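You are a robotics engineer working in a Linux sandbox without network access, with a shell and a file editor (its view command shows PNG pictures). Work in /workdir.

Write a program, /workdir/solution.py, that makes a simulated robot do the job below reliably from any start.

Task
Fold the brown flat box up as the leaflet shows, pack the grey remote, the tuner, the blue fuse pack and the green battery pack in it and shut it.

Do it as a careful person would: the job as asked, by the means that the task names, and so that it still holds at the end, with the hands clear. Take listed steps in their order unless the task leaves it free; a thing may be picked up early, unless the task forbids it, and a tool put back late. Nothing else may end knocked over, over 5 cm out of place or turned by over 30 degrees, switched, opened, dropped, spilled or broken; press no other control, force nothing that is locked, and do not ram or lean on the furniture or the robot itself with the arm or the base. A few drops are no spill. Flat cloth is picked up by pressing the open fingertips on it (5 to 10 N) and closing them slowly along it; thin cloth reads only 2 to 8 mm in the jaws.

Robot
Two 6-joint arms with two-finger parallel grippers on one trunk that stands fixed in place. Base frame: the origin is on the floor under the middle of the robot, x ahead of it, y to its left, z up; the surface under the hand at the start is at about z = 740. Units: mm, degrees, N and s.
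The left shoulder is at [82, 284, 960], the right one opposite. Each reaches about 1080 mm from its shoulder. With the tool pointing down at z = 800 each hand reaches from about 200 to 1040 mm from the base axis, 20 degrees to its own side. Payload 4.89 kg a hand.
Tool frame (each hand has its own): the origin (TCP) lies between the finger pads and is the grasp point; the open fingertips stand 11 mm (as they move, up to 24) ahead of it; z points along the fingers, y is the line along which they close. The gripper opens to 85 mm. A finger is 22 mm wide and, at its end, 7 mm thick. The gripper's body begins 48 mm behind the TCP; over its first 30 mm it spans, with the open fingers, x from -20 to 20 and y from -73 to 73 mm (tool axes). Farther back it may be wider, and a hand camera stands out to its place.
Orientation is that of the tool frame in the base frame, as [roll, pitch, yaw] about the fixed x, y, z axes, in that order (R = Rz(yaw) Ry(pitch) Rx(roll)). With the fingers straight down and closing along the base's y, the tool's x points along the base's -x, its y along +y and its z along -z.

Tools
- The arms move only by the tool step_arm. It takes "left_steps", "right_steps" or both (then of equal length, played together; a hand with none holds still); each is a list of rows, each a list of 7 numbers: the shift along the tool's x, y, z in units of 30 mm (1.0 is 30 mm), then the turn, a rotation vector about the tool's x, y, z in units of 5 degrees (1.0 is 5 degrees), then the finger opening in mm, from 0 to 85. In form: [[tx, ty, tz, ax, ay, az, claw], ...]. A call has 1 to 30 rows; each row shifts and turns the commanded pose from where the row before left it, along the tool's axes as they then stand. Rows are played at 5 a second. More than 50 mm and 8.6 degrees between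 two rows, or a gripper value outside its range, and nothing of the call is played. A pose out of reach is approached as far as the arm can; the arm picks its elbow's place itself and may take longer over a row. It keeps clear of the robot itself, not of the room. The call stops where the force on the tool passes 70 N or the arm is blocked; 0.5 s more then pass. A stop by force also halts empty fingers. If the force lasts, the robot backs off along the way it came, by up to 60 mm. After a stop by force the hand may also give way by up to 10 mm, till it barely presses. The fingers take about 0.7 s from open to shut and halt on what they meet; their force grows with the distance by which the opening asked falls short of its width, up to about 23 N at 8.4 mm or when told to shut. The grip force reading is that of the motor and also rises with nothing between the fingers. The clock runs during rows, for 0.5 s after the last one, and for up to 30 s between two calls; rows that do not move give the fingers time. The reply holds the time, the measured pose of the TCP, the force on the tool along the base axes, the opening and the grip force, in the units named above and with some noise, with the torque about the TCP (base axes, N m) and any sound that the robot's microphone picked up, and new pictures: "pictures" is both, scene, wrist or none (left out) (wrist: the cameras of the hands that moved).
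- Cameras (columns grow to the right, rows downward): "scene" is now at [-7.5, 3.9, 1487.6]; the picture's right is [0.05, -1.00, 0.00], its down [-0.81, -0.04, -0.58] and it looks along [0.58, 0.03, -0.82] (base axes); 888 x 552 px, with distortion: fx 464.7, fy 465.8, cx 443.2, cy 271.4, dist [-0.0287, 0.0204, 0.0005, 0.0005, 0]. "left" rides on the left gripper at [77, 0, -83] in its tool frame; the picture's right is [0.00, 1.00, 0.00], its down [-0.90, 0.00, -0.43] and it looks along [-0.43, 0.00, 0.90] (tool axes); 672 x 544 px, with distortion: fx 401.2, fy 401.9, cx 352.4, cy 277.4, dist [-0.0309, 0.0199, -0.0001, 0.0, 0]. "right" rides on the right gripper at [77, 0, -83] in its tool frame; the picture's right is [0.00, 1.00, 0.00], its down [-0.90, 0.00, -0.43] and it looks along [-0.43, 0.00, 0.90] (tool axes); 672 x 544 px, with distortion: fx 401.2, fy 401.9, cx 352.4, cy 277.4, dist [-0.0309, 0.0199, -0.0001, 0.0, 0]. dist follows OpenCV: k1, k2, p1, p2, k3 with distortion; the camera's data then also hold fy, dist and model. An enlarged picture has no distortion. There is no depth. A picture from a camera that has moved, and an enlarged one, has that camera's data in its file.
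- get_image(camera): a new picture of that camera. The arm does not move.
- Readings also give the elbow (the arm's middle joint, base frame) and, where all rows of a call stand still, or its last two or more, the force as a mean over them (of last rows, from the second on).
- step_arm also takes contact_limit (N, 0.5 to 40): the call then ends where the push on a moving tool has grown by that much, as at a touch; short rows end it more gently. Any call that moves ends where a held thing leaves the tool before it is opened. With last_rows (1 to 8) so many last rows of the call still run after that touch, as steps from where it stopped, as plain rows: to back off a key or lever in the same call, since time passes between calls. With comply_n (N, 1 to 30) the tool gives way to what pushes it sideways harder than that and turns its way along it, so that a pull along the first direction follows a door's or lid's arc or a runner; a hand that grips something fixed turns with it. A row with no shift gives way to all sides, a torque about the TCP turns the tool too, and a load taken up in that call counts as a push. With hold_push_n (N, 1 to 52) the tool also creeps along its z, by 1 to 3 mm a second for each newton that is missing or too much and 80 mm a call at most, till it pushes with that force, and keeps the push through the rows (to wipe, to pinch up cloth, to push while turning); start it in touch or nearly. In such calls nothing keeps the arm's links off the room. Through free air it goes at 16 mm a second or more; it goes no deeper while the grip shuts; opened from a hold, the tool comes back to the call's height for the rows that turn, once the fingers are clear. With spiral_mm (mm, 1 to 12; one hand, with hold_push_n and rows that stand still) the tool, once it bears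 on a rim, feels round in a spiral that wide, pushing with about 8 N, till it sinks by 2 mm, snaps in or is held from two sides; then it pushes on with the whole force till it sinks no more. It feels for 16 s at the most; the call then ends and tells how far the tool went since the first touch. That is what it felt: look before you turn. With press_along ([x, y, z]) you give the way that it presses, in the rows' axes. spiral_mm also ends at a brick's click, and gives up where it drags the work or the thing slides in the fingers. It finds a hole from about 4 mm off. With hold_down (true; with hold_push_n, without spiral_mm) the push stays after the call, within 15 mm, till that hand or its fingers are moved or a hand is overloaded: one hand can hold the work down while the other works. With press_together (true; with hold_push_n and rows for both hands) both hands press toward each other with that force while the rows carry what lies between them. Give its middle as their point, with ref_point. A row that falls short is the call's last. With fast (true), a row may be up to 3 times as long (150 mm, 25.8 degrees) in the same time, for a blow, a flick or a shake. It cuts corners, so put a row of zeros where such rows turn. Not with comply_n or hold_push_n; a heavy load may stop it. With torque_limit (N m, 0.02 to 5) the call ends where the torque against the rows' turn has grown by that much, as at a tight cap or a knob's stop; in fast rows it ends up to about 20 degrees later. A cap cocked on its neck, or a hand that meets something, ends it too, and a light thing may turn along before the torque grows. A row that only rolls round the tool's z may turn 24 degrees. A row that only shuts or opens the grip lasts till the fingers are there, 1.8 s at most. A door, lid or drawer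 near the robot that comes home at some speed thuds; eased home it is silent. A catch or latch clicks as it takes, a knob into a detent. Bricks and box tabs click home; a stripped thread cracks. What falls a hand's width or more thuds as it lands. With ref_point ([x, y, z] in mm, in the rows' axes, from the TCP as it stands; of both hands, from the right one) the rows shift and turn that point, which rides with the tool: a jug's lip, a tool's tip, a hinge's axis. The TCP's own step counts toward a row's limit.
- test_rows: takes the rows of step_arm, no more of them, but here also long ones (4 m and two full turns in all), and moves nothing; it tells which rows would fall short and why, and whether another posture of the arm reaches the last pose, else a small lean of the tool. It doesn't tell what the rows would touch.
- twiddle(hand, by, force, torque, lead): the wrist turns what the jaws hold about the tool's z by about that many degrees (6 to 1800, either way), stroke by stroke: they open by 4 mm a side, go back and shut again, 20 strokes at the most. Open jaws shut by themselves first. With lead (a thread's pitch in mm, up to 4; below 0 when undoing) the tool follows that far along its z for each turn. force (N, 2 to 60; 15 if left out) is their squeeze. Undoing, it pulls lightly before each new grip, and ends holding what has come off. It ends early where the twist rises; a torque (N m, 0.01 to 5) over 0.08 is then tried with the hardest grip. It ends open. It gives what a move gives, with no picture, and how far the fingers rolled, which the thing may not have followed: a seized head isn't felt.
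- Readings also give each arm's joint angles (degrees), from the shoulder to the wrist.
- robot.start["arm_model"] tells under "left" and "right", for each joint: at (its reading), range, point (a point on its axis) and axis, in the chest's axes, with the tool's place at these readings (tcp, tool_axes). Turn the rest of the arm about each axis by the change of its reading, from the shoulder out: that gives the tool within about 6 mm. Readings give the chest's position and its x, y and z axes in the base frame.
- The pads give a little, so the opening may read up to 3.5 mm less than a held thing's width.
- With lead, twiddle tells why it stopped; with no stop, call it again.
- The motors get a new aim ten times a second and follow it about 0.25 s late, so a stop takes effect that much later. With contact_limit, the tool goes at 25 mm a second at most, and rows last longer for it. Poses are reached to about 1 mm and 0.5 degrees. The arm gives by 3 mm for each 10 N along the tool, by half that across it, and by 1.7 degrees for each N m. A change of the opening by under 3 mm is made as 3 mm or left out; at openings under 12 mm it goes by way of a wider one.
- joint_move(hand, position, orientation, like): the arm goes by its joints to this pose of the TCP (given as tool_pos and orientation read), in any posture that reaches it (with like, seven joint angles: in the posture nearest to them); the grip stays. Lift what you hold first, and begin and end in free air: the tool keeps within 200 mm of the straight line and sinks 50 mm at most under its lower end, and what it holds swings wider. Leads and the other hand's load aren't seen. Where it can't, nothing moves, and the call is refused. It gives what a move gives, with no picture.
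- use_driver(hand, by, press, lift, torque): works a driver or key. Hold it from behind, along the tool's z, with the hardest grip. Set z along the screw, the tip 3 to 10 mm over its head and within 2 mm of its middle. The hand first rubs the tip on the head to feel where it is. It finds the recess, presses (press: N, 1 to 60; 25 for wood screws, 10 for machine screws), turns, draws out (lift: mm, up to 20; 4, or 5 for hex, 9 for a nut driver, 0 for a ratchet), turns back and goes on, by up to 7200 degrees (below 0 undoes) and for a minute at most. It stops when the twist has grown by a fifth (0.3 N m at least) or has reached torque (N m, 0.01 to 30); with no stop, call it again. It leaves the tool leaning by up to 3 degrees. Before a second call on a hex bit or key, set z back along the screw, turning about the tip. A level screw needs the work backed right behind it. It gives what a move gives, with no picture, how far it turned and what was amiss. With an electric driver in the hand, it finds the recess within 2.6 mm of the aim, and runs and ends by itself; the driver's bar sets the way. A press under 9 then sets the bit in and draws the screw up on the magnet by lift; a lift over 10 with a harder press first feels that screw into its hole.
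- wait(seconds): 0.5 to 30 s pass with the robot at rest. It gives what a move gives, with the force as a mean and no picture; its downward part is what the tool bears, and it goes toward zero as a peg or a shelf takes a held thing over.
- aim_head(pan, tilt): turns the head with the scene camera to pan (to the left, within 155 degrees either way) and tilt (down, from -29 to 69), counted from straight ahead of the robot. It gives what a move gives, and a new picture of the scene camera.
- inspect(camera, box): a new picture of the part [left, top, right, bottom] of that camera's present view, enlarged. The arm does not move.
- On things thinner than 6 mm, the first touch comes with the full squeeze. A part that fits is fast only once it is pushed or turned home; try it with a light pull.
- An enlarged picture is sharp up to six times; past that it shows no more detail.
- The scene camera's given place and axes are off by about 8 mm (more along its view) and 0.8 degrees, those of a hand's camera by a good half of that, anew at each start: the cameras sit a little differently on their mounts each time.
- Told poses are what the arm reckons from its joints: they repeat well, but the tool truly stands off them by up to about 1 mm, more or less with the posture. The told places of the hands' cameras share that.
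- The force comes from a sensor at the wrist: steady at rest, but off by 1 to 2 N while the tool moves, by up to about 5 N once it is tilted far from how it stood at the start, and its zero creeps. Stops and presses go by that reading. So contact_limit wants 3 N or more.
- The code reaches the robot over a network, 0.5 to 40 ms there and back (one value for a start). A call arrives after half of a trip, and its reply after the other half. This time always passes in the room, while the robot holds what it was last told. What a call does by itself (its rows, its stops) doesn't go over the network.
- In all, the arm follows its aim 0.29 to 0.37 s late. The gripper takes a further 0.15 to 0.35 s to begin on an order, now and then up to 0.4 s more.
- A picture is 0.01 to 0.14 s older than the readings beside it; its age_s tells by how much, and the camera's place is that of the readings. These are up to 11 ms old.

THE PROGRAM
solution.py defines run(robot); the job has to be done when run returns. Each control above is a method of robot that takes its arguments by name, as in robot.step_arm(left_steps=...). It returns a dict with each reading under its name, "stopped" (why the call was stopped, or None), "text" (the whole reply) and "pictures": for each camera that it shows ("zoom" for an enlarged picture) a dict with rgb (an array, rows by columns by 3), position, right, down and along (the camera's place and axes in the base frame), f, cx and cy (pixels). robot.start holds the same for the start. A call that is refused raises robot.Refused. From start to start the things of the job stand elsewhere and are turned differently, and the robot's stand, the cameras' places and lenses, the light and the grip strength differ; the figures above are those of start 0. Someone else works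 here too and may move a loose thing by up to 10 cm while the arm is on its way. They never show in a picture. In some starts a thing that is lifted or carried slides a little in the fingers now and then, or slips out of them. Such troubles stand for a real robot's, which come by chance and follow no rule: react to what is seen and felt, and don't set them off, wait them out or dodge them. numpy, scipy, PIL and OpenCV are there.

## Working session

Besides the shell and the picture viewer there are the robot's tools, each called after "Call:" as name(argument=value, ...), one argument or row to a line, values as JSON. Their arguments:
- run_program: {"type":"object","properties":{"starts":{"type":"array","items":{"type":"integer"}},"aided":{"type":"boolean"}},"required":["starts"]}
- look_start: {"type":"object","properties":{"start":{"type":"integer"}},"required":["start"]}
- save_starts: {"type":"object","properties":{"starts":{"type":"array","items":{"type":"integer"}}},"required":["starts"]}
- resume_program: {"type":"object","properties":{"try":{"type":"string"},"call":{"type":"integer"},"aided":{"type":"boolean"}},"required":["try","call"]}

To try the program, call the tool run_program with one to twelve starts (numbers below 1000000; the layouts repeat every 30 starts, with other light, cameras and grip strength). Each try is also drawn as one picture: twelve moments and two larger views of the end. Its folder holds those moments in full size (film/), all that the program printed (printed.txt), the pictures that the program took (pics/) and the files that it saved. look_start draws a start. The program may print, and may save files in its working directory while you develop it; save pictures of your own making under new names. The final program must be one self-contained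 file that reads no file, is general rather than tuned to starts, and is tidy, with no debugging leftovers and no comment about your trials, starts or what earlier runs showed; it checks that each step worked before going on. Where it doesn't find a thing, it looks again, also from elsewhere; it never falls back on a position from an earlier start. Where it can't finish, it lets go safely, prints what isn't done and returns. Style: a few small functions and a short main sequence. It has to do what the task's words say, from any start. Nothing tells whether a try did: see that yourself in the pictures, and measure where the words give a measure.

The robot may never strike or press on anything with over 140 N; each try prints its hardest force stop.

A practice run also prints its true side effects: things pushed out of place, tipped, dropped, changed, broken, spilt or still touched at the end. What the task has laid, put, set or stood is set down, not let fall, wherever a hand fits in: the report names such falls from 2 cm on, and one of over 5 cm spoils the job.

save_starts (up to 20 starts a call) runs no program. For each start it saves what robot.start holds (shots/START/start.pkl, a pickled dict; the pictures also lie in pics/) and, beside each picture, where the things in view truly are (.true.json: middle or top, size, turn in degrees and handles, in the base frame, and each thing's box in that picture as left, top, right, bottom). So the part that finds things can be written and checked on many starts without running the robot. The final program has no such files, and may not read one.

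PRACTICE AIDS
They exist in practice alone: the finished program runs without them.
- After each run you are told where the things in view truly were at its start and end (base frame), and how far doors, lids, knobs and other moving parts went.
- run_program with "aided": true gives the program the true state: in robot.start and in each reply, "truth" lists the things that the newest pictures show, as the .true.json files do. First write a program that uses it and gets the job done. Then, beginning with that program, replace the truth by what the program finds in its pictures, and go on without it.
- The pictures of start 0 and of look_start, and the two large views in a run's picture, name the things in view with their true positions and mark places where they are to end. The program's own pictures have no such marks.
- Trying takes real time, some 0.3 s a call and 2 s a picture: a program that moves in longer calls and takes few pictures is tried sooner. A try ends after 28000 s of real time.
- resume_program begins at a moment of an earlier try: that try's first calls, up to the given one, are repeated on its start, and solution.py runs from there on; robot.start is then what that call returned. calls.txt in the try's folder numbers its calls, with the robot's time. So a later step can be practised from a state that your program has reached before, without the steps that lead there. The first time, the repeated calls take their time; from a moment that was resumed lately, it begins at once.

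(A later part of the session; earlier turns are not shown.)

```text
truly, parts that move: brown flat box right lid wing turns from 90 (shut) to 0 (open) degrees: 0 at the start, 0 to 168.2 on the way, 95.1 at the end; brown flat box lid flap turns from 90 (shut) to 0 (open) degrees: 0 at the start, 0 to 100.5 on the way, 86.7 at the end; brown flat box left front ear turns from 90 (shut) to 0 (open) degrees: -0 at the start, -56.2 to 145.7 on the way, 89.6 at the end; brown flat box lid turns from 90 (shut) to 0 (open) degrees: -0 at the start, -1.9 to 92.9 on the way, 92.9 at the end; brown flat box right back ear turns from 90 (shut) to 0 (open) degrees: 0 at the start, -51.9 to 167.7 on the way, 89.4 at the end; brown flat box inner wall turns from 90 (shut) to 0 (open) degrees: -0 at the start, -0 to 126.5 on the way, 88.7 at the end; brown flat box wall top turns from 90 (shut) to 0 (open) degrees: -0 at the start, -0 to 92 on the way, 90.4 at the end; brown flat box front wall turns from 90 (shut) to 0 (open) degrees: -0 at the start, -0 to 91.4 on the way, 89.4 at the end
The box is folded, packed and shut.

start 696: the program ran to its end; ended at 809 s after 478 calls; force stops 0; side effects: none; picture: runs/056_start696/film.png
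truly, at the start (base frame, mm): brown flat box middle [668.0, -201.0, 741.0], turned 4.0 degrees; grey remote middle [644.0, -510.0, 749.0], turned 44.0 degrees; brown flat box inside top [668.0, -200.0, 743.0], turned 4.0 degrees; tuner middle [912.0, -394.0, 748.0], turned -157.0 degrees; blue fuse pack middle [762.0, 226.0, 751.0], turned -167.0 degrees; green battery pack middle [580.0, 181.0, 749.0], turned -29.0 degrees; brown flat box left lid wing middle [537.0, 9.0, 741.0], turned to 0.0 degrees (shut 90.0, open 0.0); brown flat box lid flap middle [646.0, 115.0, 741.0], turned to 0.0 degrees (shut 90.0, open 0.0); brown flat box lid middle [653.0, 14.0, 741.0], turned to 0.0 degrees (shut 90.0, open 0.0); brown flat box left back ear middle [535.0, -100.0, 741.0], turned to 0.0 degrees (shut 90.0, open 0.0); brown flat box back wall middle [660.0, -91.0, 741.0], turned to -0.0 degrees (shut 90.0, open 0.0); brown flat box left front ear middle [551.0, -322.0, 741.0], turned to -0.0 degrees (shut 90.0, open 0.0); brown flat box right lid wing middle [768.0, 26.0, 741.0], turned to 0.0 degrees (shut 90.0, open 0.0); brown flat box left side middle [543.0, -210.0, 741.0], turned to 0.0 degrees (shut 90.0, open 0.0); brown flat box wall top middle [678.0, -339.0, 741.0], turned to -0.0 degrees (shut 90.0, open 0.0); brown flat box front wall middle [676.0, -312.0, 741.0], turned to -0.0 degrees (shut 90.0, open 0.0)
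truly, at the end (base frame, mm): brown flat box middle [605.0, -224.0, 741.0], turned 3.0 degrees; grey remote middle [657.0, -216.0, 752.0], turned -178.0 degrees; brown flat box inside top [605.0, -223.0, 743.0], turned 3.0 degrees; tuner middle [567.0, -257.0, 751.0], turned 93.0 degrees; blue fuse pack middle [548.0, -188.0, 754.0], turned 93.0 degrees; green battery pack middle [600.0, -185.0, 752.0], turned -87.0 degrees; brown flat box wall top middle [610.0, -308.0, 789.0], turned to 92.3 degrees (shut 90.0, open 0.0); brown flat box lid flap middle [609.0, -300.0, 768.0], turned to 86.5 degrees (shut 90.0, open 0.0); brown flat box front wall middle [610.0, -311.0, 766.0], turned to 89.4 degrees (shut 90.0, open 0.0); brown flat box lid middle [605.0, -217.0, 789.0], turned to 93.1 degrees (shut 90.0, open 0.0); brown flat box inner wall middle [610.0, -304.0, 766.0], turned to 86.9 degrees (shut 90.0, open 0.0); brown flat box left front ear middle [537.0, -312.0, 766.0], turned to 89.6 degrees (shut 90.0, open 0.0); brown flat box right front ear middle [682.0, -304.0, 766.0], turned to 89.6 degrees (shut 90.0, open 0.0); brown flat box left lid wing middle [508.0, -225.0, 770.0], turned to 89.7 degrees (shut 90.0, open 0.0); brown flat box left side middle [504.0, -230.0, 766.0], turned to 89.6 degrees (shut 90.0, open 0.0); brown flat box right lid wing middle [700.0, -215.0, 770.0], turned to 95.5 degrees (shut 90.0, open 0.0)
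truly, parts that move: brown flat box left lid wing turns from 90 (shut) to 0 (open) degrees: 0 at the start, -8.4 to 167.9 on the way, 89.7 at the end; brown flat box lid flap turns from 90 (shut) to 0 (open) degrees: 0 at the start, 0 to 103.4 on the way, 86.5 at the end; brown flat box lid turns from 90 (shut) to 0 (open) degrees: 0 at the start, -2 to 93.1 on the way, 93.1 at the end; brown flat box left back ear turns from 90 (shut) to 0 (open) degrees: 0 at the start, -59.1 to 171.2 on the way, 89.4 at the end; brown flat box back wall turns from 90 (shut) to 0 (open) degrees: -0 at the start, -1.4 to 90.7 on the way, 87.4 at the end; brown flat box left front ear turns from 90 (shut) to 0 (open) degrees: -0 at the start, -59.1 to 144.2 on the way, 89.6 at the end; brown flat box right lid wing turns from 90 (shut) to 0 (open) degrees: 0 at the start, 0 to 170.4 on the way, 95.5 at the end; brown flat box left side turns from 90 (shut) to 0 (open) degrees: 0 at the start, -0.6 to 154.7 on the way, 89.6 at the end
The box is folded, packed and shut.

start 730: the program ran to its end; ended at 739 s after 423 calls; force stops 0; side effects: none; picture: runs/056_start730/film.png
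truly, at the start (base frame, mm): brown flat box middle [649.0, -123.0, 741.0], turned 0.0 degrees; grey remote middle [646.0, -440.0, 749.0], turned -153.0 degrees; brown flat box inside top [649.0, -122.0, 743.0], turned 0.0 degrees; tuner middle [824.0, -387.0, 748.0], turned -107.0 degrees; blue fuse pack middle [603.0, 263.0, 751.0], turned 31.0 degrees; green battery pack middle [519.0, 283.0, 749.0], turned 73.0 degrees; brown flat box left lid wing middle [534.0, 97.0, 741.0], turned to 0.0 degrees (shut 90.0, open 0.0); brown flat box lid middle [650.0, 93.0, 741.0], turned to 0.0 degrees (shut 90.0, open 0.0); brown flat box left back ear middle [524.0, -12.0, 741.0], turned to 0.0 degrees (shut 90.0, open 0.0); brown flat box lid flap middle [650.0, 194.0, 741.0], turned to 0.0 degrees (shut 90.0, open 0.0); brown flat box back wall middle [649.0, -13.0, 741.0], turned to -0.0 degrees (shut 90.0, open 0.0); brown flat box inner wall middle [648.0, -288.0, 741.0], turned to -0.0 degrees (shut 90.0, open 0.0); brown flat box wall top middle [648.0, -262.0, 741.0], turned to -0.0 degrees (shut 90.0, open 0.0); brown flat box front wall middle [648.0, -234.0, 741.0], turned to -0.0 degrees (shut 90.0, open 0.0); brown flat box right lid wing middle [765.0, 95.0, 741.0], turned to 0.0 degrees (shut 90.0, open 0.0); brown flat box right front ear middle [773.0, -237.0, 741.0], turned to -0.0 degrees (shut 90.0, open 0.0)
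truly, at the end (base frame, mm): brown flat box middle [648.0, -132.0, 741.0], turned -2.0 degrees; grey remote middle [697.0, -125.0, 752.0], turned 178.0 degrees; brown flat box inside top [648.0, -130.0, 743.0], turned -2.0 degrees; tuner middle [620.0, -161.0, 751.0], turned -92.0 degrees; blue fuse pack middle [592.0, -89.0, 754.0], turned -93.0 degrees; green battery pack middle [643.0, -90.0, 752.0], turned 88.0 degrees; brown flat box wall top middle [645.0, -215.0, 789.0], turned to 92.1 degrees (shut 90.0, open 0.0); brown flat box left front ear middle [572.0, -213.0, 766.0], turned to 89.6 degrees (shut 90.0, open 0.0); brown flat box front wall middle [645.0, -219.0, 766.0], turned to 89.4 degrees (shut 90.0, open 0.0); brown flat box lid flap middle [645.0, -207.0, 768.0], turned to 86.4 degrees (shut 90.0, open 0.0); brown flat box inner wall middle [645.0, -211.0, 766.0], turned to 87.0 degrees (shut 90.0, open 0.0); brown flat box right front ear middle [717.0, -218.0, 766.0], turned to 89.6 degrees (shut 90.0, open 0.0); brown flat box lid middle [648.0, -125.0, 788.0], turned to 93.3 degrees (shut 90.0, open 0.0); brown flat box left lid wing middle [551.0, -124.0, 770.0], turned to 89.7 degrees (shut 90.0, open 0.0); brown flat box left side middle [546.0, -128.0, 766.0], turned to 89.5 degrees (shut 90.0, open 0.0); brown flat box right lid wing middle [744.0, -131.0, 770.0], turned to 92.1 degrees (shut 90.0, open 0.0)
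truly, parts that move: brown flat box left lid wing turns from 90 (shut) to 0 (open) degrees: 0 at the start, 0 to 164.5 on the way, 89.7 at the end; brown flat box lid turns from 90 (shut) to 0 (open) degrees: 0 at the start, -2 to 93.3 on the way, 93.3 at the end; brown flat box left back ear turns from 90 (shut) to 0 (open) degrees: 0 at the start, -41.6 to 172 on the way, 89.4 at the end; brown flat box lid flap turns from 90 (shut) to 0 (open) degrees: 0 at the start, 0 to 105.8 on the way, 86.4 at the end; brown flat box back wall turns from 90 (shut) to 0 (open) degrees: -0 at the start, -1.3 to 90.7 on the way, 87.4 at the end; brown flat box inner wall turns from 90 (shut) to 0 (open) degrees: -0 at the start, -0 to 125.3 on the way, 87 at the end; brown flat box wall top turns from 90 (shut) to 0 (open) degrees: -0 at the start, -0 to 93.8 on the way, 92.1 at the end; brown flat box front wall turns from 90 (shut) to 0 (open) degrees: -0 at the start, -0 to 92.3 on the way, 89.4 at the end
The box is folded, packed and shut.

start 763: the program ran to its end; ended at 723 s after 423 calls; force stops 0; side effects: none; picture: runs/056_start763/film.png
truly, at the start (base frame, mm): brown flat box middle [603.0, 15.0, 741.0], turned 17.0 degrees; grey remote middle [865.0, -232.0, 749.0], turned 165.0 degrees; brown flat box inside top [603.0, 17.0, 743.0], turned 17.0 degrees; tuner middle [590.0, -300.0, 748.0], turned 167.0 degrees; blue fuse pack middle [585.0, 467.0, 751.0], turned -2.0 degrees; green battery pack middle [512.0, 404.0, 749.0], turned -98.0 degrees; brown flat box right lid wing middle [650.0, 259.0, 741.0], turned to 0.0 degrees (shut 90.0, open 0.0); brown flat box lid flap middle [512.0, 319.0, 741.0], turned to 0.0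 degrees (shut 90.0, open 0.0); brown flat box lid middle [541.0, 222.0, 741.0], turned to -0.0 degrees (shut 90.0, open 0.0); brown flat box left front ear middle [515.0, -128.0, 741.0], turned to -0.0 degrees (shut 90.0, open 0.0); brown flat box right back ear middle [691.0, 157.0, 741.0], turned to 0.0 degrees (shut 90.0, open 0.0); brown flat box inner wall middle [651.0, -143.0, 741.0], turned to -0.0 degrees (shut 90.0, open 0.0); brown flat box wall top middle [643.0, -117.0, 741.0], turned to -0.0 degrees (shut 90.0, open 0.0); brown flat box front wall middle [635.0, -91.0, 741.0], turned to -0.0 degrees (shut 90.0, open 0.0); brown flat box back wall middle [571.0, 121.0, 741.0], turned to -0.0 degrees (shut 90.0, open 0.0); brown flat box left lid wing middle [429.0, 192.0, 741.0], turned to 0.0 degrees (shut 90.0, open 0.0)
truly, at the end (base frame, mm): brown flat box middle [605.0, 6.0, 741.0], turned 15.0 degrees; grey remote middle [651.0, 28.0, 752.0], turned -166.0 degrees; brown flat box inside top [604.0, 8.0, 743.0], turned 15.0 degrees; tuner middle [573.0, -32.0, 751.0], turned 104.0 degrees; blue fuse pack middle [541.0, 28.0, 754.0], turned -76.0 degrees; green battery pack middle [591.0, 43.0, 752.0], turned -76.0 degrees; brown flat box wall top middle [626.0, -75.0, 789.0], turned to 91.2 degrees (shut 90.0, open 0.0); brown flat box right back ear middle [656.0, 106.0, 766.0], turned to 89.4 degrees (shut 90.0, open 0.0); brown flat box back wall middle [582.0, 91.0, 766.0], turned to 87.4 degrees (shut 90.0, open 0.0); brown flat box left front ear middle [556.0, -93.0, 766.0], turned to 89.6 degrees (shut 90.0, open 0.0); brown flat box front wall middle [627.0, -78.0, 766.0], turned to 89.4 degrees (shut 90.0, open 0.0); brown flat box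 inner wall middle [625.0, -71.0, 766.0], turned to 87.9 degrees (shut 90.0, open 0.0); brown flat box lid flap middle [624.0, -67.0, 769.0], turned to 86.7 degrees (shut 90.0, open 0.0); brown flat box left back ear middle [511.0, 68.0, 766.0], turned to 89.4 degrees (shut 90.0, open 0.0); brown flat box lid middle [603.0, 13.0, 789.0], turned to 92.9 degrees (shut 90.0, open 0.0); brown flat box right front ear middle [696.0, -56.0, 766.0], turned to 89.6 degrees (shut 90.0, open 0.0)
truly, parts that move: brown flat box right lid wing turns from 90 (shut) to 0 (open) degrees: 0 at the start, 0 to 164.5 on the way, 93.1 at the end; brown flat box lid flap turns from 90 (shut) to 0 (open) degrees: 0 at the start, 0 to 101.7 on the way, 86.7 at the end; brown flat box lid turns from 90 (shut) to 0 (open) degrees: -0 at the start, -2 to 92.9 on the way, 92.9 at the end; brown flat box left front ear turns from 90 (shut) to 0 (open) degrees: -0 at the start, -53.5 to 149.1 on the way, 89.6 at the end; brown flat box right back ear turns from 90 (shut) to 0 (open) degrees: 0 at the start, -45.2 to 169.3 on the way, 89.4 at the end; brown flat box inner wall turns from 90 (shut) to 0 (open) degrees: -0 at the start, -0 to 125.5 on the way, 87.9 at the end; brown flat box wall top turns from 90 (shut) to 0 (open) degrees: -0 at the start, -0 to 92.8 on the way, 91.2 at the end; brown flat box front wall turns from 90 (shut) to 0 (open) degrees: -0 at the start, -0 to 91.6 on the way, 89.4 at the end
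The box is folded, packed and shut.

start 795: the program ran to its end; ended at 749 s after 460 calls; force stops 0; side effects: none; picture: runs/056_start795/film.png
truly, at the start (base frame, mm): brown flat box middle [610.0, 147.0, 741.0], turned -20.0 degrees; grey remote middle [866.0, -223.0, 749.0], turned 91.0 degrees; brown flat box inside top [610.0, 149.0, 743.0], turned -20.0 degrees; tuner middle [689.0, -325.0, 748.0], turned 151.0 degrees; blue fuse pack middle [560.0, 527.0, 751.0], turned 9.0 degrees; green battery pack middle [699.0, 569.0, 749.0], turned 154.0 degrees; brown flat box left back ear middle [529.0, 293.0, 741.0], turned to 0.0 degrees (shut 90.0, open 0.0); brown flat box left lid wing middle [575.0, 393.0, 741.0], turned to 0.0 degrees (shut 90.0, open 0.0); brown flat box inner wall middle [554.0, -8.0, 741.0], turned to -0.0 degrees (shut 90.0, open 0.0); brown flat box wall top middle [563.0, 17.0, 741.0], turned to -0.0 degrees (shut 90.0, open 0.0); brown flat box front wall middle [572.0, 43.0, 741.0], turned to -0.0 degrees (shut 90.0, open 0.0); brown flat box left side middle [492.0, 190.0, 741.0], turned to 0.0 degrees (shut 90.0, open 0.0); brown flat box right front ear middle [690.0, -1.0, 741.0], turned to -0.0 degrees (shut 90.0, open 0.0); brown flat box back wall middle [647.0, 251.0, 741.0], turned to -0.0 degrees (shut 90.0, open 0.0); brown flat box lid middle [683.0, 350.0, 741.0], turned to 0.0 degrees (shut 90.0, open 0.0); brown flat box left front ear middle [454.0, 84.0, 741.0], turned to -0.0 degrees (shut 90.0, open 0.0)
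truly, at the end (base frame, mm): brown flat box middle [577.0, 125.0, 741.0], turned -22.0 degrees; grey remote middle [629.0, 115.0, 752.0], turned 158.0 degrees; brown flat box inside top [578.0, 126.0, 743.0], turned -22.0 degrees; tuner middle [530.0, 113.0, 751.0], turned 68.0 degrees; blue fuse pack middle [541.0, 182.0, 754.0], turned -113.0 degrees; green battery pack middle [590.0, 166.0, 752.0], turned 68.0 degrees; brown flat box lid flap middle [608.0, 201.0, 955.0], turned to 22.5 degrees (shut 90.0, open 0.0); brown flat box left lid wing middle [519.0, 241.0, 858.0], turned to 89.5 degrees (shut 90.0, open 0.0); brown flat box lid middle [616.0, 223.0, 858.0], turned to 50.6 degrees (shut 90.0, open 0.0); brown flat box right lid wing middle [699.0, 170.0, 858.0], turned to 92.8 degrees (shut 90.0, open 0.0); brown flat box left back ear middle [539.0, 230.0, 766.0], turned to 89.0 degrees (shut 90.0, open 0.0); brown flat box back wall middle [615.0, 220.0, 760.0], turned to 48.5 degrees (shut 90.0, open 0.0); brown flat box right back ear middle [678.0, 175.0, 766.0], turned to 88.9 degrees (shut 90.0, open 0.0); brown flat box left side middle [483.0, 162.0, 766.0], turned to 89.3 degrees (shut 90.0, open 0.0); brown flat box right side middle [672.0, 87.0, 766.0], turned to 89.3 degrees (shut 90.0, open 0.0); brown flat box wall top middle [547.0, 47.0, 790.0], turned to 89.4 degrees (shut 90.0, open 0.0)
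truly, parts that move: brown flat box left back ear turns from 90 (shut) to 0 (open) degrees: 0 at the start, -66.2 to 170.8 on the way, 89 at the end; brown flat box left lid wing turns from 90 (shut) to 0 (open) degrees: 0 at the start, 0 to 168.8 on the way, 89.5 at the end; brown flat box inner wall turns from 90 (shut) to 0 (open) degrees: -0 at the start, -0 to 125.3 on the way, 89.7 at the end; brown flat box wall top turns from 90 (shut) to 0 (open) degrees: -0 at the start, -0 to 91.2 on the way, 89.4 at the end; brown flat box front wall turns from 90 (shut) to 0 (open) degrees: -0 at the start, -0.1 to 91.2 on the way, 89.4 at the end; brown flat box left side turns from 90 (shut) to 0 (open) degrees: 0 at the start, 0 to 156.9 on the way, 89.3 at the end; brown flat box right front ear turns from 90 (shut) to 0 (open) degrees: -0 at the start, -45.1 to 146.6 on the way, 89.6 at the end; brown flat box back wall turns from 90 (shut) to 0 (open) degrees: -0 at the start, -1.2 to 90.7 on the way, 48.5 at the end
The box is folded, packed and shut.

start 826: the program ran to its end; ended at 737 s after 442 calls; force stops 0; side effects: none; picture: runs/056_start826/film.png
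truly, at the start (base frame, mm): brown flat box middle [761.0, 15.0, 741.0], turned 16.0 degrees; grey remote middle [855.0, -290.0, 749.0], turned -19.0 degrees; brown flat box inside top [760.0, 17.0, 743.0], turned 16.0 degrees; tuner middle [694.0, -336.0, 748.0], turned 87.0 degrees; blue fuse pack middle [951.0, 406.0, 751.0], turned -73.0 degrees; green battery pack middle [663.0, 418.0, 749.0], turned 129.0 degrees; brown flat box lid flap middle [673.0, 320.0, 741.0], turned to 0.0 degrees (shut 90.0, open 0.0); brown flat box lid middle [701.0, 223.0, 741.0], turned to 0.0 degrees (shut 90.0, open 0.0); brown flat box right lid wing middle [811.0, 258.0, 741.0], turned to 0.0 degrees (shut 90.0, open 0.0); brown flat box left lid wing middle [589.0, 194.0, 741.0], turned to 0.0 degrees (shut 90.0, open 0.0); brown flat box back wall middle [730.0, 122.0, 741.0], turned to -0.0 degrees (shut 90.0, open 0.0); brown flat box right back ear middle [851.0, 156.0, 741.0], turned to 0.0 degrees (shut 90.0, open 0.0); brown flat box left back ear middle [610.0, 87.0, 741.0], turned to 0.0 degrees (shut 90.0, open 0.0); brown flat box left front ear middle [671.0, -127.0, 741.0], turned to -0.0 degrees (shut 90.0, open 0.0); brown flat box left side middle [640.0, -19.0, 741.0], turned to 0.0 degrees (shut 90.0, open 0.0); brown flat box right side middle [882.0, 50.0, 741.0], turned to 0.0 degrees (shut 90.0, open 0.0)
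truly, at the end (base frame, mm): brown flat box middle [728.0, -15.0, 741.0], turned 15.0 degrees; grey remote middle [773.0, 9.0, 752.0], turned 14.0 degrees; brown flat box inside top [727.0, -14.0, 743.0], turned 15.0 degrees; tuner middle [699.0, -56.0, 751.0], turned 105.0 degrees; blue fuse pack middle [663.0, 9.0, 754.0], turned -76.0 degrees; green battery pack middle [713.0, 23.0, 752.0], turned 105.0 degrees; brown flat box left front ear middle [680.0, -115.0, 766.0], turned to 89.6 degrees (shut 90.0, open 0.0); brown flat box wall top middle [750.0, -96.0, 789.0], turned to 91.7 degrees (shut 90.0, open 0.0); brown flat box front wall middle [751.0, -99.0, 766.0], turned to 89.4 degrees (shut 90.0, open 0.0); brown flat box back wall middle [705.0, 69.0, 766.0], turned to 87.4 degrees (shut 90.0, open 0.0); brown flat box left back ear middle [634.0, 46.0, 766.0], turned to 89.4 degrees (shut 90.0, open 0.0); brown flat box inner wall middle [749.0, -92.0, 766.0], turned to 87.5 degrees (shut 90.0, open 0.0); brown flat box lid flap middle [748.0, -88.0, 768.0], turned to 86.4 degrees (shut 90.0, open 0.0); brown flat box left side middle [630.0, -42.0, 766.0], turned to 89.4 degrees (shut 90.0, open 0.0); brown flat box left lid wing middle [633.0, -37.0, 770.0], turned to 89.3 degrees (shut 90.0, open 0.0); brown flat box right back ear middle [778.0, 85.0, 766.0], turned to 89.4 degrees (shut 90.0, open 0.0)
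truly, parts that move: brown flat box lid flap turns from 90 (shut) to 0 (open) degrees: 0 at the start, 0 to 100.9 on the way, 86.4 at the end; brown flat box lid turns from 90 (shut) to 0 (open) degrees: 0 at the start, -1.9 to 93.2 on the way, 93.2 at the end; brown flat box right lid wing turns from 90 (shut) to 0 (open) degrees: 0 at the start, 0 to 166.8 on the way, 94.4 at the end; brown flat box left lid wing turns from 90 (shut) to 0 (open) degrees: 0 at the start, 0 to 167 on the way, 89.3 at the end; brown flat box back wall turns from 90 (shut) to 0 (open) degrees: -0 at the start, -1.2 to 90.7 on the way, 87.4 at the end; brown flat box right back ear turns from 90 (shut) to 0 (open) degrees: 0 at the start, -39.3 to 168.7 on the way, 89.4 at the end; brown flat box left back ear turns from 90 (shut) to 0 (open) degrees: 0 at the start, -54.3 to 172 on the way, 89.4 at the end; brown flat box left front ear turns from 90 (shut) to 0 (open) degrees: -0 at the start, -54.4 to 147.3 on the way, 89.6 at the end
The box is folded, packed and shut.

start 859: the program ran to its end; ended at 753 s after 431 calls; force stops 0; side effects: none; picture: runs/056_start859/film.png
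truly, at the start (base frame, mm): brown flat box middle [571.0, 65.0, 741.0], turned 18.0 degrees; grey remote middle [485.0, -342.0, 749.0], turned 10.0 degrees; brown flat box inside top [571.0, 66.0, 743.0], turned 18.0 degrees; tuner middle [633.0, -288.0, 748.0], turned 29.0 degrees; blue fuse pack middle [814.0, 473.0, 751.0], turned 155.0 degrees; green battery pack middle [465.0, 514.0, 749.0], turned -130.0 degrees; brown flat box left front ear middle [487.0, -81.0, 741.0], turned to -0.0 degrees (shut 90.0, open 0.0); brown flat box inner wall middle [623.0, -92.0, 741.0], turned to -0.0 degrees (shut 90.0, open 0.0); brown flat box wall top middle [615.0, -66.0, 741.0], turned to -0.0 degrees (shut 90.0, open 0.0); brown flat box front wall middle [606.0, -40.0, 741.0], turned to -0.0 degrees (shut 90.0, open 0.0); brown flat box left side middle [452.0, 26.0, 741.0], turned to 0.0 degrees (shut 90.0, open 0.0); brown flat box right front ear middle [726.0, -3.0, 741.0], turned to -0.0 degrees (shut 90.0, open 0.0); brown flat box right lid wing middle [613.0, 309.0, 741.0], turned to 0.0 degrees (shut 90.0, open 0.0); brown flat box right side middle [691.0, 104.0, 741.0], turned to 0.0 degrees (shut 90.0, open 0.0); brown flat box left back ear middle [418.0, 130.0, 741.0], turned to 0.0 degrees (shut 90.0, open 0.0); brown flat box back wall middle [537.0, 170.0, 741.0], turned to -0.0 degrees (shut 90.0, open 0.0)
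truly, at the end (base frame, mm): brown flat box middle [575.0, 57.0, 741.0], turned 17.0 degrees; grey remote middle [619.0, 81.0, 752.0], turned 15.0 degrees; brown flat box inside top [574.0, 58.0, 743.0], turned 17.0 degrees; tuner middle [557.0, 19.0, 751.0], turned -74.0 degrees; blue fuse pack middle [510.0, 80.0, 754.0], turned 106.0 degrees; green battery pack middle [560.0, 96.0, 752.0], turned 107.0 degrees; brown flat box right back ear middle [623.0, 158.0, 766.0], turned to 89.4 degrees (shut 90.0, open 0.0); brown flat box back wall middle [550.0, 141.0, 766.0], turned to 87.4 degrees (shut 90.0, open 0.0); brown flat box left back ear middle [479.0, 115.0, 766.0], turned to 89.4 degrees (shut 90.0, open 0.0); brown flat box lid middle [573.0, 64.0, 788.0], turned to 93.4 degrees (shut 90.0, open 0.0); brown flat box right lid wing middle [666.0, 88.0, 770.0], turned to 93.6 degrees (shut 90.0, open 0.0); brown flat box right side middle [672.0, 86.0, 766.0], turned to 89.5 degrees (shut 90.0, open 0.0); brown flat box wall top middle [599.0, -23.0, 789.0], turned to 91.3 degrees (shut 90.0, open 0.0); brown flat box left front ear middle [529.0, -44.0, 766.0], turned to 89.6 degrees (shut 90.0, open 0.0); brown flat box front wall middle [600.0, -26.0, 766.0], turned to 89.4 degrees (shut 90.0, open 0.0); brown flat box left lid wing middle [481.0, 33.0, 770.0], turned to 89.6 degrees (shut 90.0, open 0.0)
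truly, parts that move: brown flat box left front ear turns from 90 (shut) to 0 (open) degrees: -0 at the start, -57.8 to 145.6 on the way, 89.6 at the end; brown flat box inner wall turns from 90 (shut) to 0 (open) degrees: -0 at the start, -0 to 124.8 on the way, 87.9 at the end; brown flat box wall top turns from 90 (shut) to 0 (open) degrees: -0 at the start, -0.1 to 92.8 on the way, 91.3 at the end; brown flat box front wall turns from 90 (shut) to 0 (open) degrees: -0 at the start, -0.1 to 91.9 on the way, 89.4 at the end; brown flat box left side turns from 90 (shut) to 0 (open) degrees: 0 at the start, 0 to 154.3 on the way, 89.5 at the end; brown flat box right front ear turns from 90 (shut) to 0 (open) degrees: -0 at the start, -41.3 to 147.4 on the way, 89.6 at the end; brown flat box right lid wing turns from 90 (shut) to 0 (open) degrees: 0 at the start, 0 to 167.1 on the way, 93.6 at the end; brown flat box right side turns from 90 (shut) to 0 (open) degrees: 0 at the start, 0 to 149.8 on the way, 89.5 at the end
The box is folded, packed and shut.

start 894: the program ran to its end; ended at 723 s after 429 calls; force stops 0; side effects: none; picture: runs/056_start894/film.png
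truly, at the start (base frame, mm): brown flat box middle [484.0, -69.0, 741.0], turned -3.0 degrees; grey remote middle [501.0, -399.0, 749.0], turned 152.0 degrees; brown flat box inside top [484.0, -67.0, 743.0], turned -3.0 degrees; tuner middle [677.0, -343.0, 748.0], turned -80.0 degrees; blue fuse pack middle [439.0, 336.0, 751.0], turned -176.0 degrees; green battery pack middle [484.0, 415.0, 749.0], turned 171.0 degrees; brown flat box lid middle [497.0, 147.0, 741.0], turned to 0.0 degrees (shut 90.0, open 0.0); brown flat box right lid wing middle [612.0, 143.0, 741.0], turned to 0.0 degrees (shut 90.0, open 0.0); brown flat box lid flap middle [503.0, 248.0, 741.0], turned to 0.0 degrees (shut 90.0, open 0.0); brown flat box right front ear middle [603.0, -189.0, 741.0], turned to -0.0 degrees (shut 90.0, open 0.0); brown flat box back wall middle [491.0, 41.0, 741.0], turned to -0.0 degrees (shut 90.0, open 0.0); brown flat box right back ear middle [616.0, 34.0, 741.0], turned to 0.0 degrees (shut 90.0, open 0.0); brown flat box left lid wing middle [382.0, 157.0, 741.0], turned to 0.0 degrees (shut 90.0, open 0.0); brown flat box inner wall middle [474.0, -234.0, 741.0], turned to -0.0 degrees (shut 90.0, open 0.0); brown flat box wall top middle [476.0, -207.0, 741.0], turned to -0.0 degrees (shut 90.0, open 0.0); brown flat box left back ear middle [365.0, 48.0, 741.0], turned to 0.0 degrees (shut 90.0, open 0.0)
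truly, at the end (base frame, mm): brown flat box middle [483.0, -81.0, 741.0], turned -5.0 degrees; grey remote middle [533.0, -73.0, 752.0], turned 174.0 degrees; brown flat box inside top [483.0, -80.0, 743.0], turned -5.0 degrees; tuner middle [453.0, -110.0, 751.0], turned -95.0 degrees; blue fuse pack middle [430.0, -38.0, 754.0], turned 84.0 degrees; green battery pack middle [481.0, -43.0, 752.0], turned 85.0 degrees; brown flat box wall top middle [476.0, -165.0, 789.0], turned to 90.8 degrees (shut 90.0, open 0.0); brown flat box right front ear middle [548.0, -170.0, 766.0], turned to 89.6 degrees (shut 90.0, open 0.0); brown flat box front wall middle [476.0, -168.0, 766.0], turned to 89.4 degrees (shut 90.0, open 0.0); brown flat box lid flap middle [477.0, -156.0, 769.0], turned to 86.8 degrees (shut 90.0, open 0.0); brown flat box inner wall middle [476.0, -161.0, 766.0], turned to 88.3 degrees (shut 90.0, open 0.0); brown flat box right lid wing middle [579.0, -85.0, 771.0], turned to 92.5 degrees (shut 90.0, open 0.0); brown flat box right side middle [584.0, -89.0, 766.0], turned to 89.4 degrees (shut 90.0, open 0.0); brown flat box lid middle [483.0, -74.0, 789.0], turned to 92.8 degrees (shut 90.0, open 0.0); brown flat box left lid wing middle [386.0, -70.0, 771.0], turned to 89.2 degrees (shut 90.0, open 0.0)
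truly, parts that move: brown flat box lid turns from 90 (shut) to 0 (open) degrees: 0 at the start, -1.9 to 92.8 on the way, 92.8 at the end; brown flat box right lid wing turns from 90 (shut) to 0 (open) degrees: 0 at the start, 0 to 164.8 on the way, 92.5 at the end; brown flat box lid flap turns from 90 (shut) to 0 (open) degrees: 0 at the start, 0 to 104.6 on the way, 86.8 at the end; brown flat box right front ear turns from 90 (shut) to 0 (open) degrees: -0 at the start, -43.6 to 145.6 on the way, 89.6 at the end; brown flat box back wall turns from 90 (shut) to 0 (open) degrees: -0 at the start, -1 to 90.7 on the way, 87.4 at the end; brown flat box right back ear turns from 90 (shut) to 0 (open) degrees: 0 at the start, -43.6 to 169.3 on the way, 89.4 at the end; brown flat box left lid wing turns from 90 (shut) to 0 (open) degrees: 0 at the start, 0 to 165.4 on the way, 89.2 at the end; brown flat box inner wall turns from 90 (shut) to 0 (open) degrees: -0 at the start, -0 to 125.1 on the way, 88.3 at the end
The box is folded, packed and shut.

start 926: the program ran to its end; ended at 732 s after 441 calls; force stops 0; side effects: none; picture: runs/056_start926/film.png
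truly, at the start (base frame, mm): brown flat box middle [640.0, 15.0, 741.0], turned 26.0 degrees; grey remote middle [547.0, -325.0, 749.0], turned 30.0 degrees; brown flat box inside top [640.0, 17.0, 743.0], turned 26.0 degrees; tuner middle [798.0, -314.0, 748.0], turned 109.0 degrees; blue fuse pack middle [745.0, 303.0, 751.0], turned 103.0 degrees; green battery pack middle [830.0, 306.0, 749.0], turned 105.0 degrees; brown flat box right lid wing middle [650.0, 263.0, 741.0], turned to 0.0 degrees (shut 90.0, open 0.0); brown flat box lid middle [547.0, 211.0, 741.0], turned to -0.0 degrees (shut 90.0, open 0.0); brown flat box lid flap middle [503.0, 302.0, 741.0], turned to 0.0 degrees (shut 90.0, open 0.0); brown flat box right back ear middle [706.0, 169.0, 741.0], turned to 0.0 degrees (shut 90.0, open 0.0); brown flat box back wall middle [593.0, 115.0, 741.0], turned to -0.0 degrees (shut 90.0, open 0.0); brown flat box left lid wing middle [441.0, 163.0, 741.0], turned to 0.0 degrees (shut 90.0, open 0.0); brown flat box left front ear middle [576.0, -140.0, 741.0], turned to -0.0 degrees (shut 90.0, open 0.0); brown flat box inner wall middle [712.0, -133.0, 741.0], turned to -0.0 degrees (shut 90.0, open 0.0); brown flat box right side middle [754.0, 70.0, 741.0], turned to 0.0 degrees (shut 90.0, open 0.0); brown flat box left back ear middle [480.0, 61.0, 741.0], turned to 0.0 degrees (shut 90.0, open 0.0)
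truly, at the end (base frame, mm): brown flat box middle [647.0, 5.0, 741.0], turned 24.0 degrees; grey remote middle [689.0, 36.0, 752.0], turned 23.0 degrees; brown flat box inside top [646.0, 6.0, 743.0], turned 24.0 degrees; tuner middle [623.0, -40.0, 751.0], turned 113.0 degrees; blue fuse pack middle [580.0, 19.0, 754.0], turned 113.0 degrees; green battery pack middle [627.0, 40.0, 752.0], turned 114.0 degrees; brown flat box left front ear middle [615.0, -101.0, 766.0], turned to 89.6 degrees (shut 90.0, open 0.0); brown flat box right back ear middle [681.0, 112.0, 766.0], turned to 89.4 degrees (shut 90.0, open 0.0); brown flat box back wall middle [611.0, 85.0, 766.0], turned to 87.4 degrees (shut 90.0, open 0.0); brown flat box wall top middle [681.0, -71.0, 790.0], turned to 90.1 degrees (shut 90.0, open 0.0); brown flat box front wall middle [682.0, -74.0, 766.0], turned to 89.4 degrees (shut 90.0, open 0.0); brown flat box inner wall middle [679.0, -68.0, 766.0], turned to 89.1 degrees (shut 90.0, open 0.0); brown flat box lid flap middle [678.0, -64.0, 768.0], turned to 86.5 degrees (shut 90.0, open 0.0); brown flat box left back ear middle [544.0, 50.0, 766.0], turned to 89.4 degrees (shut 90.0, open 0.0); brown flat box left side middle [554.0, -37.0, 766.0], turned to 89.4 degrees (shut 90.0, open 0.0); brown flat box left lid wing middle [556.0, -31.0, 770.0], turned to 89.3 degrees (shut 90.0, open 0.0)
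truly, parts that move: brown flat box right lid wing turns from 90 (shut) to 0 (open) degrees: 0 at the start, 0 to 169.3 on the way, 95.5 at the end; brown flat box lid turns from 90 (shut) to 0 (open) degrees: -0 at the start, -1.9 to 93.1 on the way, 93.1 at the end; brown flat box lid flap turns from 90 (shut) to 0 (open) degrees: 0 at the start, 0 to 102.8 on the way, 86.5 at the end; brown flat box right back ear turns from 90 (shut) to 0 (open) degrees: 0 at the start, -58.7 to 168.7 on the way, 89.4 at the end; brown flat box back wall turns from 90 (shut) to 0 (open) degrees: -0 at the start, -1.3 to 90.7 on the way, 87.4 at the end; brown flat box left lid wing turns from 90 (shut) to 0 (open) degrees: 0 at the start, 0 to 168.6 on the way, 89.3 at the end; brown flat box left front ear turns from 90 (shut) to 0 (open) degrees: -0 at the start, -59.9 to 146.6 on the way, 89.6 at the end; brown flat box inner wall turns from 90 (shut) to 0 (open) degrees: -0 at the start, -0 to 124.9 on the way, 89.1 at the end
The box is folded, packed and shut.

start 957: the program ran to its end; ended at 811 s after 471 calls; force stops 0; side effects: none; picture: runs/056_start957/film.png
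truly, at the start (base frame, mm): brown flat box middle [499.0, 106.0, 741.0], turned 8.0 degrees; grey remote middle [488.0, -301.0, 749.0], turned 40.0 degrees; brown flat box inside top [498.0, 108.0, 743.0], turned 8.0 degrees; tuner middle [780.0, -316.0, 748.0], turned -57.0 degrees; blue fuse pack middle [474.0, 518.0, 751.0], turned -56.0 degrees; green battery pack middle [691.0, 375.0, 749.0], turned 108.0 degrees; brown flat box right lid wing middle [582.0, 340.0, 741.0], turned to 0.0 degrees (shut 90.0, open 0.0); brown flat box inner wall middle [522.0, -57.0, 741.0], turned to -0.0 degrees (shut 90.0, open 0.0); brown flat box wall top middle [518.0, -30.0, 741.0], turned to -0.0 degrees (shut 90.0, open 0.0); brown flat box front wall middle [514.0, -3.0, 741.0], turned to -0.0 degrees (shut 90.0, open 0.0); brown flat box lid flap middle [453.0, 421.0, 741.0], turned to 0.0 degrees (shut 90.0, open 0.0); brown flat box right back ear middle [607.0, 233.0, 741.0], turned to 0.0 degrees (shut 90.0, open 0.0); brown flat box lid middle [468.0, 320.0, 741.0], turned to 0.0 degrees (shut 90.0, open 0.0); brown flat box left front ear middle [390.0, -23.0, 741.0], turned to -0.0 degrees (shut 90.0, open 0.0); brown flat box right front ear middle [639.0, 13.0, 741.0], turned to -0.0 degrees (shut 90.0, open 0.0); leaflet middle [819.0, -18.0, 873.0], turned -91.0 degrees
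truly, at the end (base frame, mm): brown flat box middle [530.0, 84.0, 741.0], turned 8.0 degrees; grey remote middle [581.0, 99.0, 752.0], turned -175.0 degrees; brown flat box inside top [530.0, 86.0, 743.0], turned 8.0 degrees; tuner middle [507.0, 49.0, 751.0], turned -83.0 degrees; blue fuse pack middle [472.0, 118.0, 754.0], turned -83.0 degrees; green battery pack middle [523.0, 125.0, 752.0], turned 98.0 degrees; brown flat box right back ear middle [593.0, 176.0, 766.0], turned to 89.4 degrees (shut 90.0, open 0.0); brown flat box back wall middle [519.0, 171.0, 766.0], turned to 87.4 degrees (shut 90.0, open 0.0); brown flat box lid middle [529.0, 91.0, 789.0], turned to 92.9 degrees (shut 90.0, open 0.0); brown flat box left back ear middle [445.0, 157.0, 766.0], turned to 89.4 degrees (shut 90.0, open 0.0); brown flat box right lid wing middle [625.0, 101.0, 771.0], turned to 93.8 degrees (shut 90.0, open 0.0); brown flat box right side middle [631.0, 97.0, 766.0], turned to 89.4 degrees (shut 90.0, open 0.0); brown flat box left lid wing middle [433.0, 75.0, 771.0], turned to 89.5 degrees (shut 90.0, open 0.0); brown flat box left side middle [429.0, 70.0, 766.0], turned to 89.4 degrees (shut 90.0, open 0.0); brown flat box wall top middle [541.0, 1.0, 790.0], turned to 90.5 degrees (shut 90.0, open 0.0); brown flat box lid flap middle [540.0, 9.0, 769.0], turned to 86.7 degrees (shut 90.0, open 0.0)
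truly, parts that move: brown flat box right lid wing turns from 90 (shut) to 0 (open) degrees: 0 at the start, 0 to 167.1 on the way, 93.8 at the end; brown flat box inner wall turns from 90 (shut) to 0 (open) degrees: -0 at the start, -0 to 125.6 on the way, 88.7 at the end; brown flat box wall top turns from 90 (shut) to 0 (open) degrees: -0 at the start, -0 to 92.1 on the way, 90.5 at the end; brown flat box front wall turns from 90 (shut) to 0 (open) degrees: -0 at the start, -0 to 92.5 on the way, 89.4 at the end; brown flat box lid flap turns from 90 (shut) to 0 (open) degrees: 0 at the start, 0 to 102.6 on the way, 86.7 at the end; brown flat box right back ear turns from 90 (shut) to 0 (open) degrees: 0 at the start, -29 to 169.3 on the way, 89.4 at the end; brown flat box lid turns from 90 (shut) to 0 (open) degrees: 0 at the start, -2 to 92.9 on the way, 92.9 at the end; brown flat box left front ear turns from 90 (shut) to 0 (open) degrees: -0 at the start, -50.7 to 144.7 on the way, 89.6 at the end
The box is folded, packed and shut.
```

View /workdir/runs/056_start795/film.png

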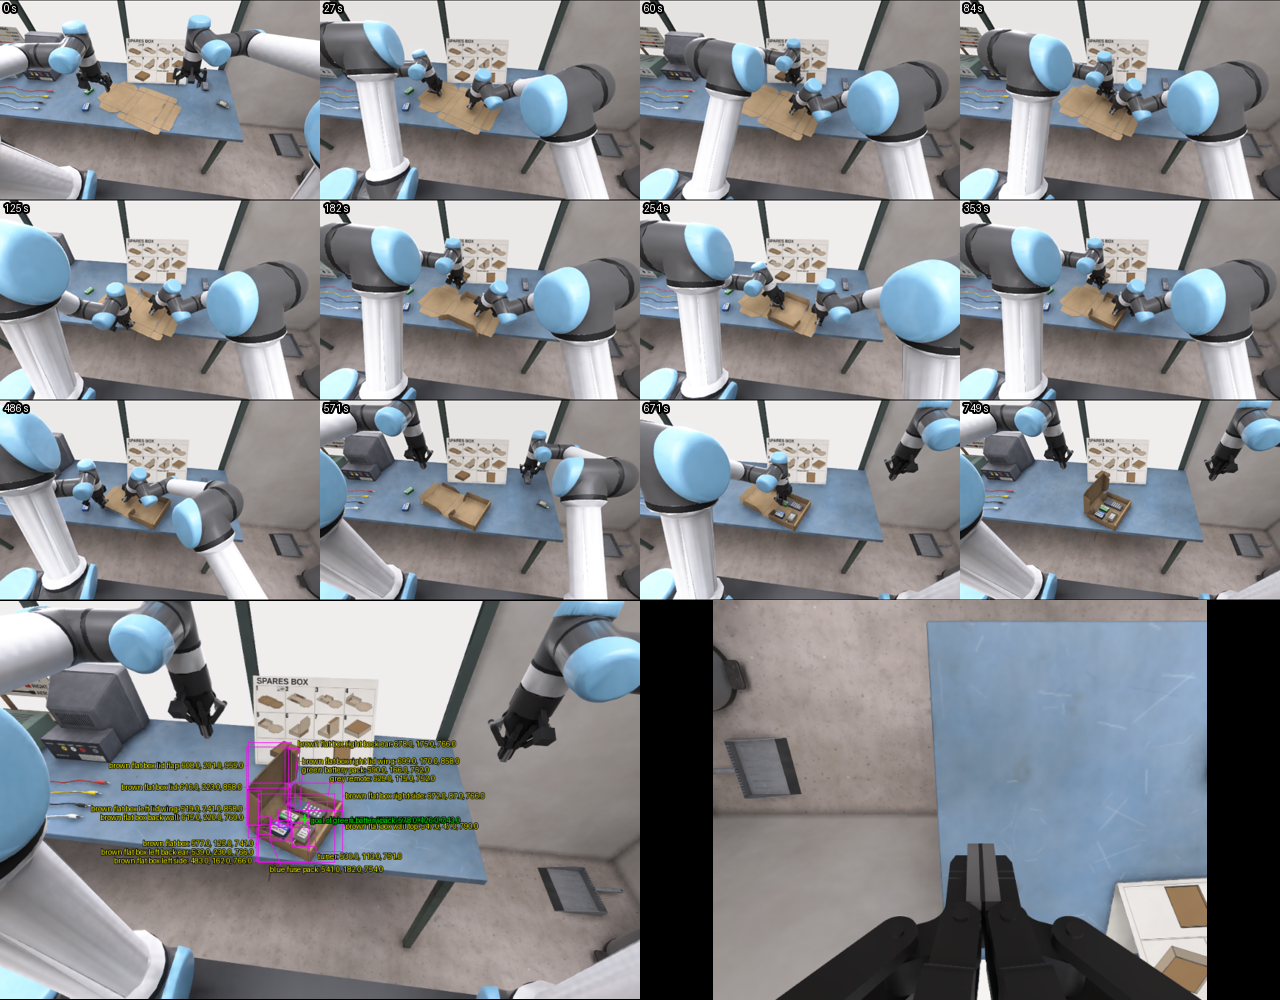

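```bash
cd /workdir && tail -36 runs/056_start795/calls.txt | tr '\n' ';'; ls runs/056_start795/pics | grep png | tail -9 | tr '\n' ' '; ls runs/056_start795/film | tr '\n' ' '
```

```text
425 682.0 s step_arm;426 685.5 s step_arm;427 685.5 s inspect;428 685.6 s inspect;429 690.0 s step_arm;430 690.0 s inspect;431 692.0 s step_arm;432 694.0 s step_arm;433 695.6 s step_arm;434 698.6 s step_arm;435 701.0 s step_arm;436 702.4 s step_arm;437 703.4 s step_arm;438 703.4 s inspect;439 706.4 s step_arm;440 707.8 s step_arm;441 709.0 s step_arm;442 710.0 s step_arm;443 711.0 s step_arm;444 714.0 s step_arm;445 719.7 s step_arm;446 723.9 s step_arm;447 726.9 s step_arm;448 729.5 s step_arm;449 730.5 s step_arm;450 731.5 s step_arm;451 732.5 s step_arm;452 735.5 s step_arm;453 737.9 s step_arm;454 739.5 s step_arm;455 742.1 s step_arm;456 744.1 s step_arm;457 745.5 s step_arm;458 749.1 s step_arm;459 749.1 s inspect;460 749.1 s inspect;461_left.png 468_zoom.png 474_left.png 477_zoom.png 478_zoom.png 480_zoom.png 488_zoom.png 511_zoom.png 512_zoom.png 00_0s.png 01_27s.png 02_60s.png 03_84s.png 04_125s.png 05_182s.png 06_254s.png 07_353s.png 08_486s.png 09_571s.png 10_671s.png 11_749s.png 
```

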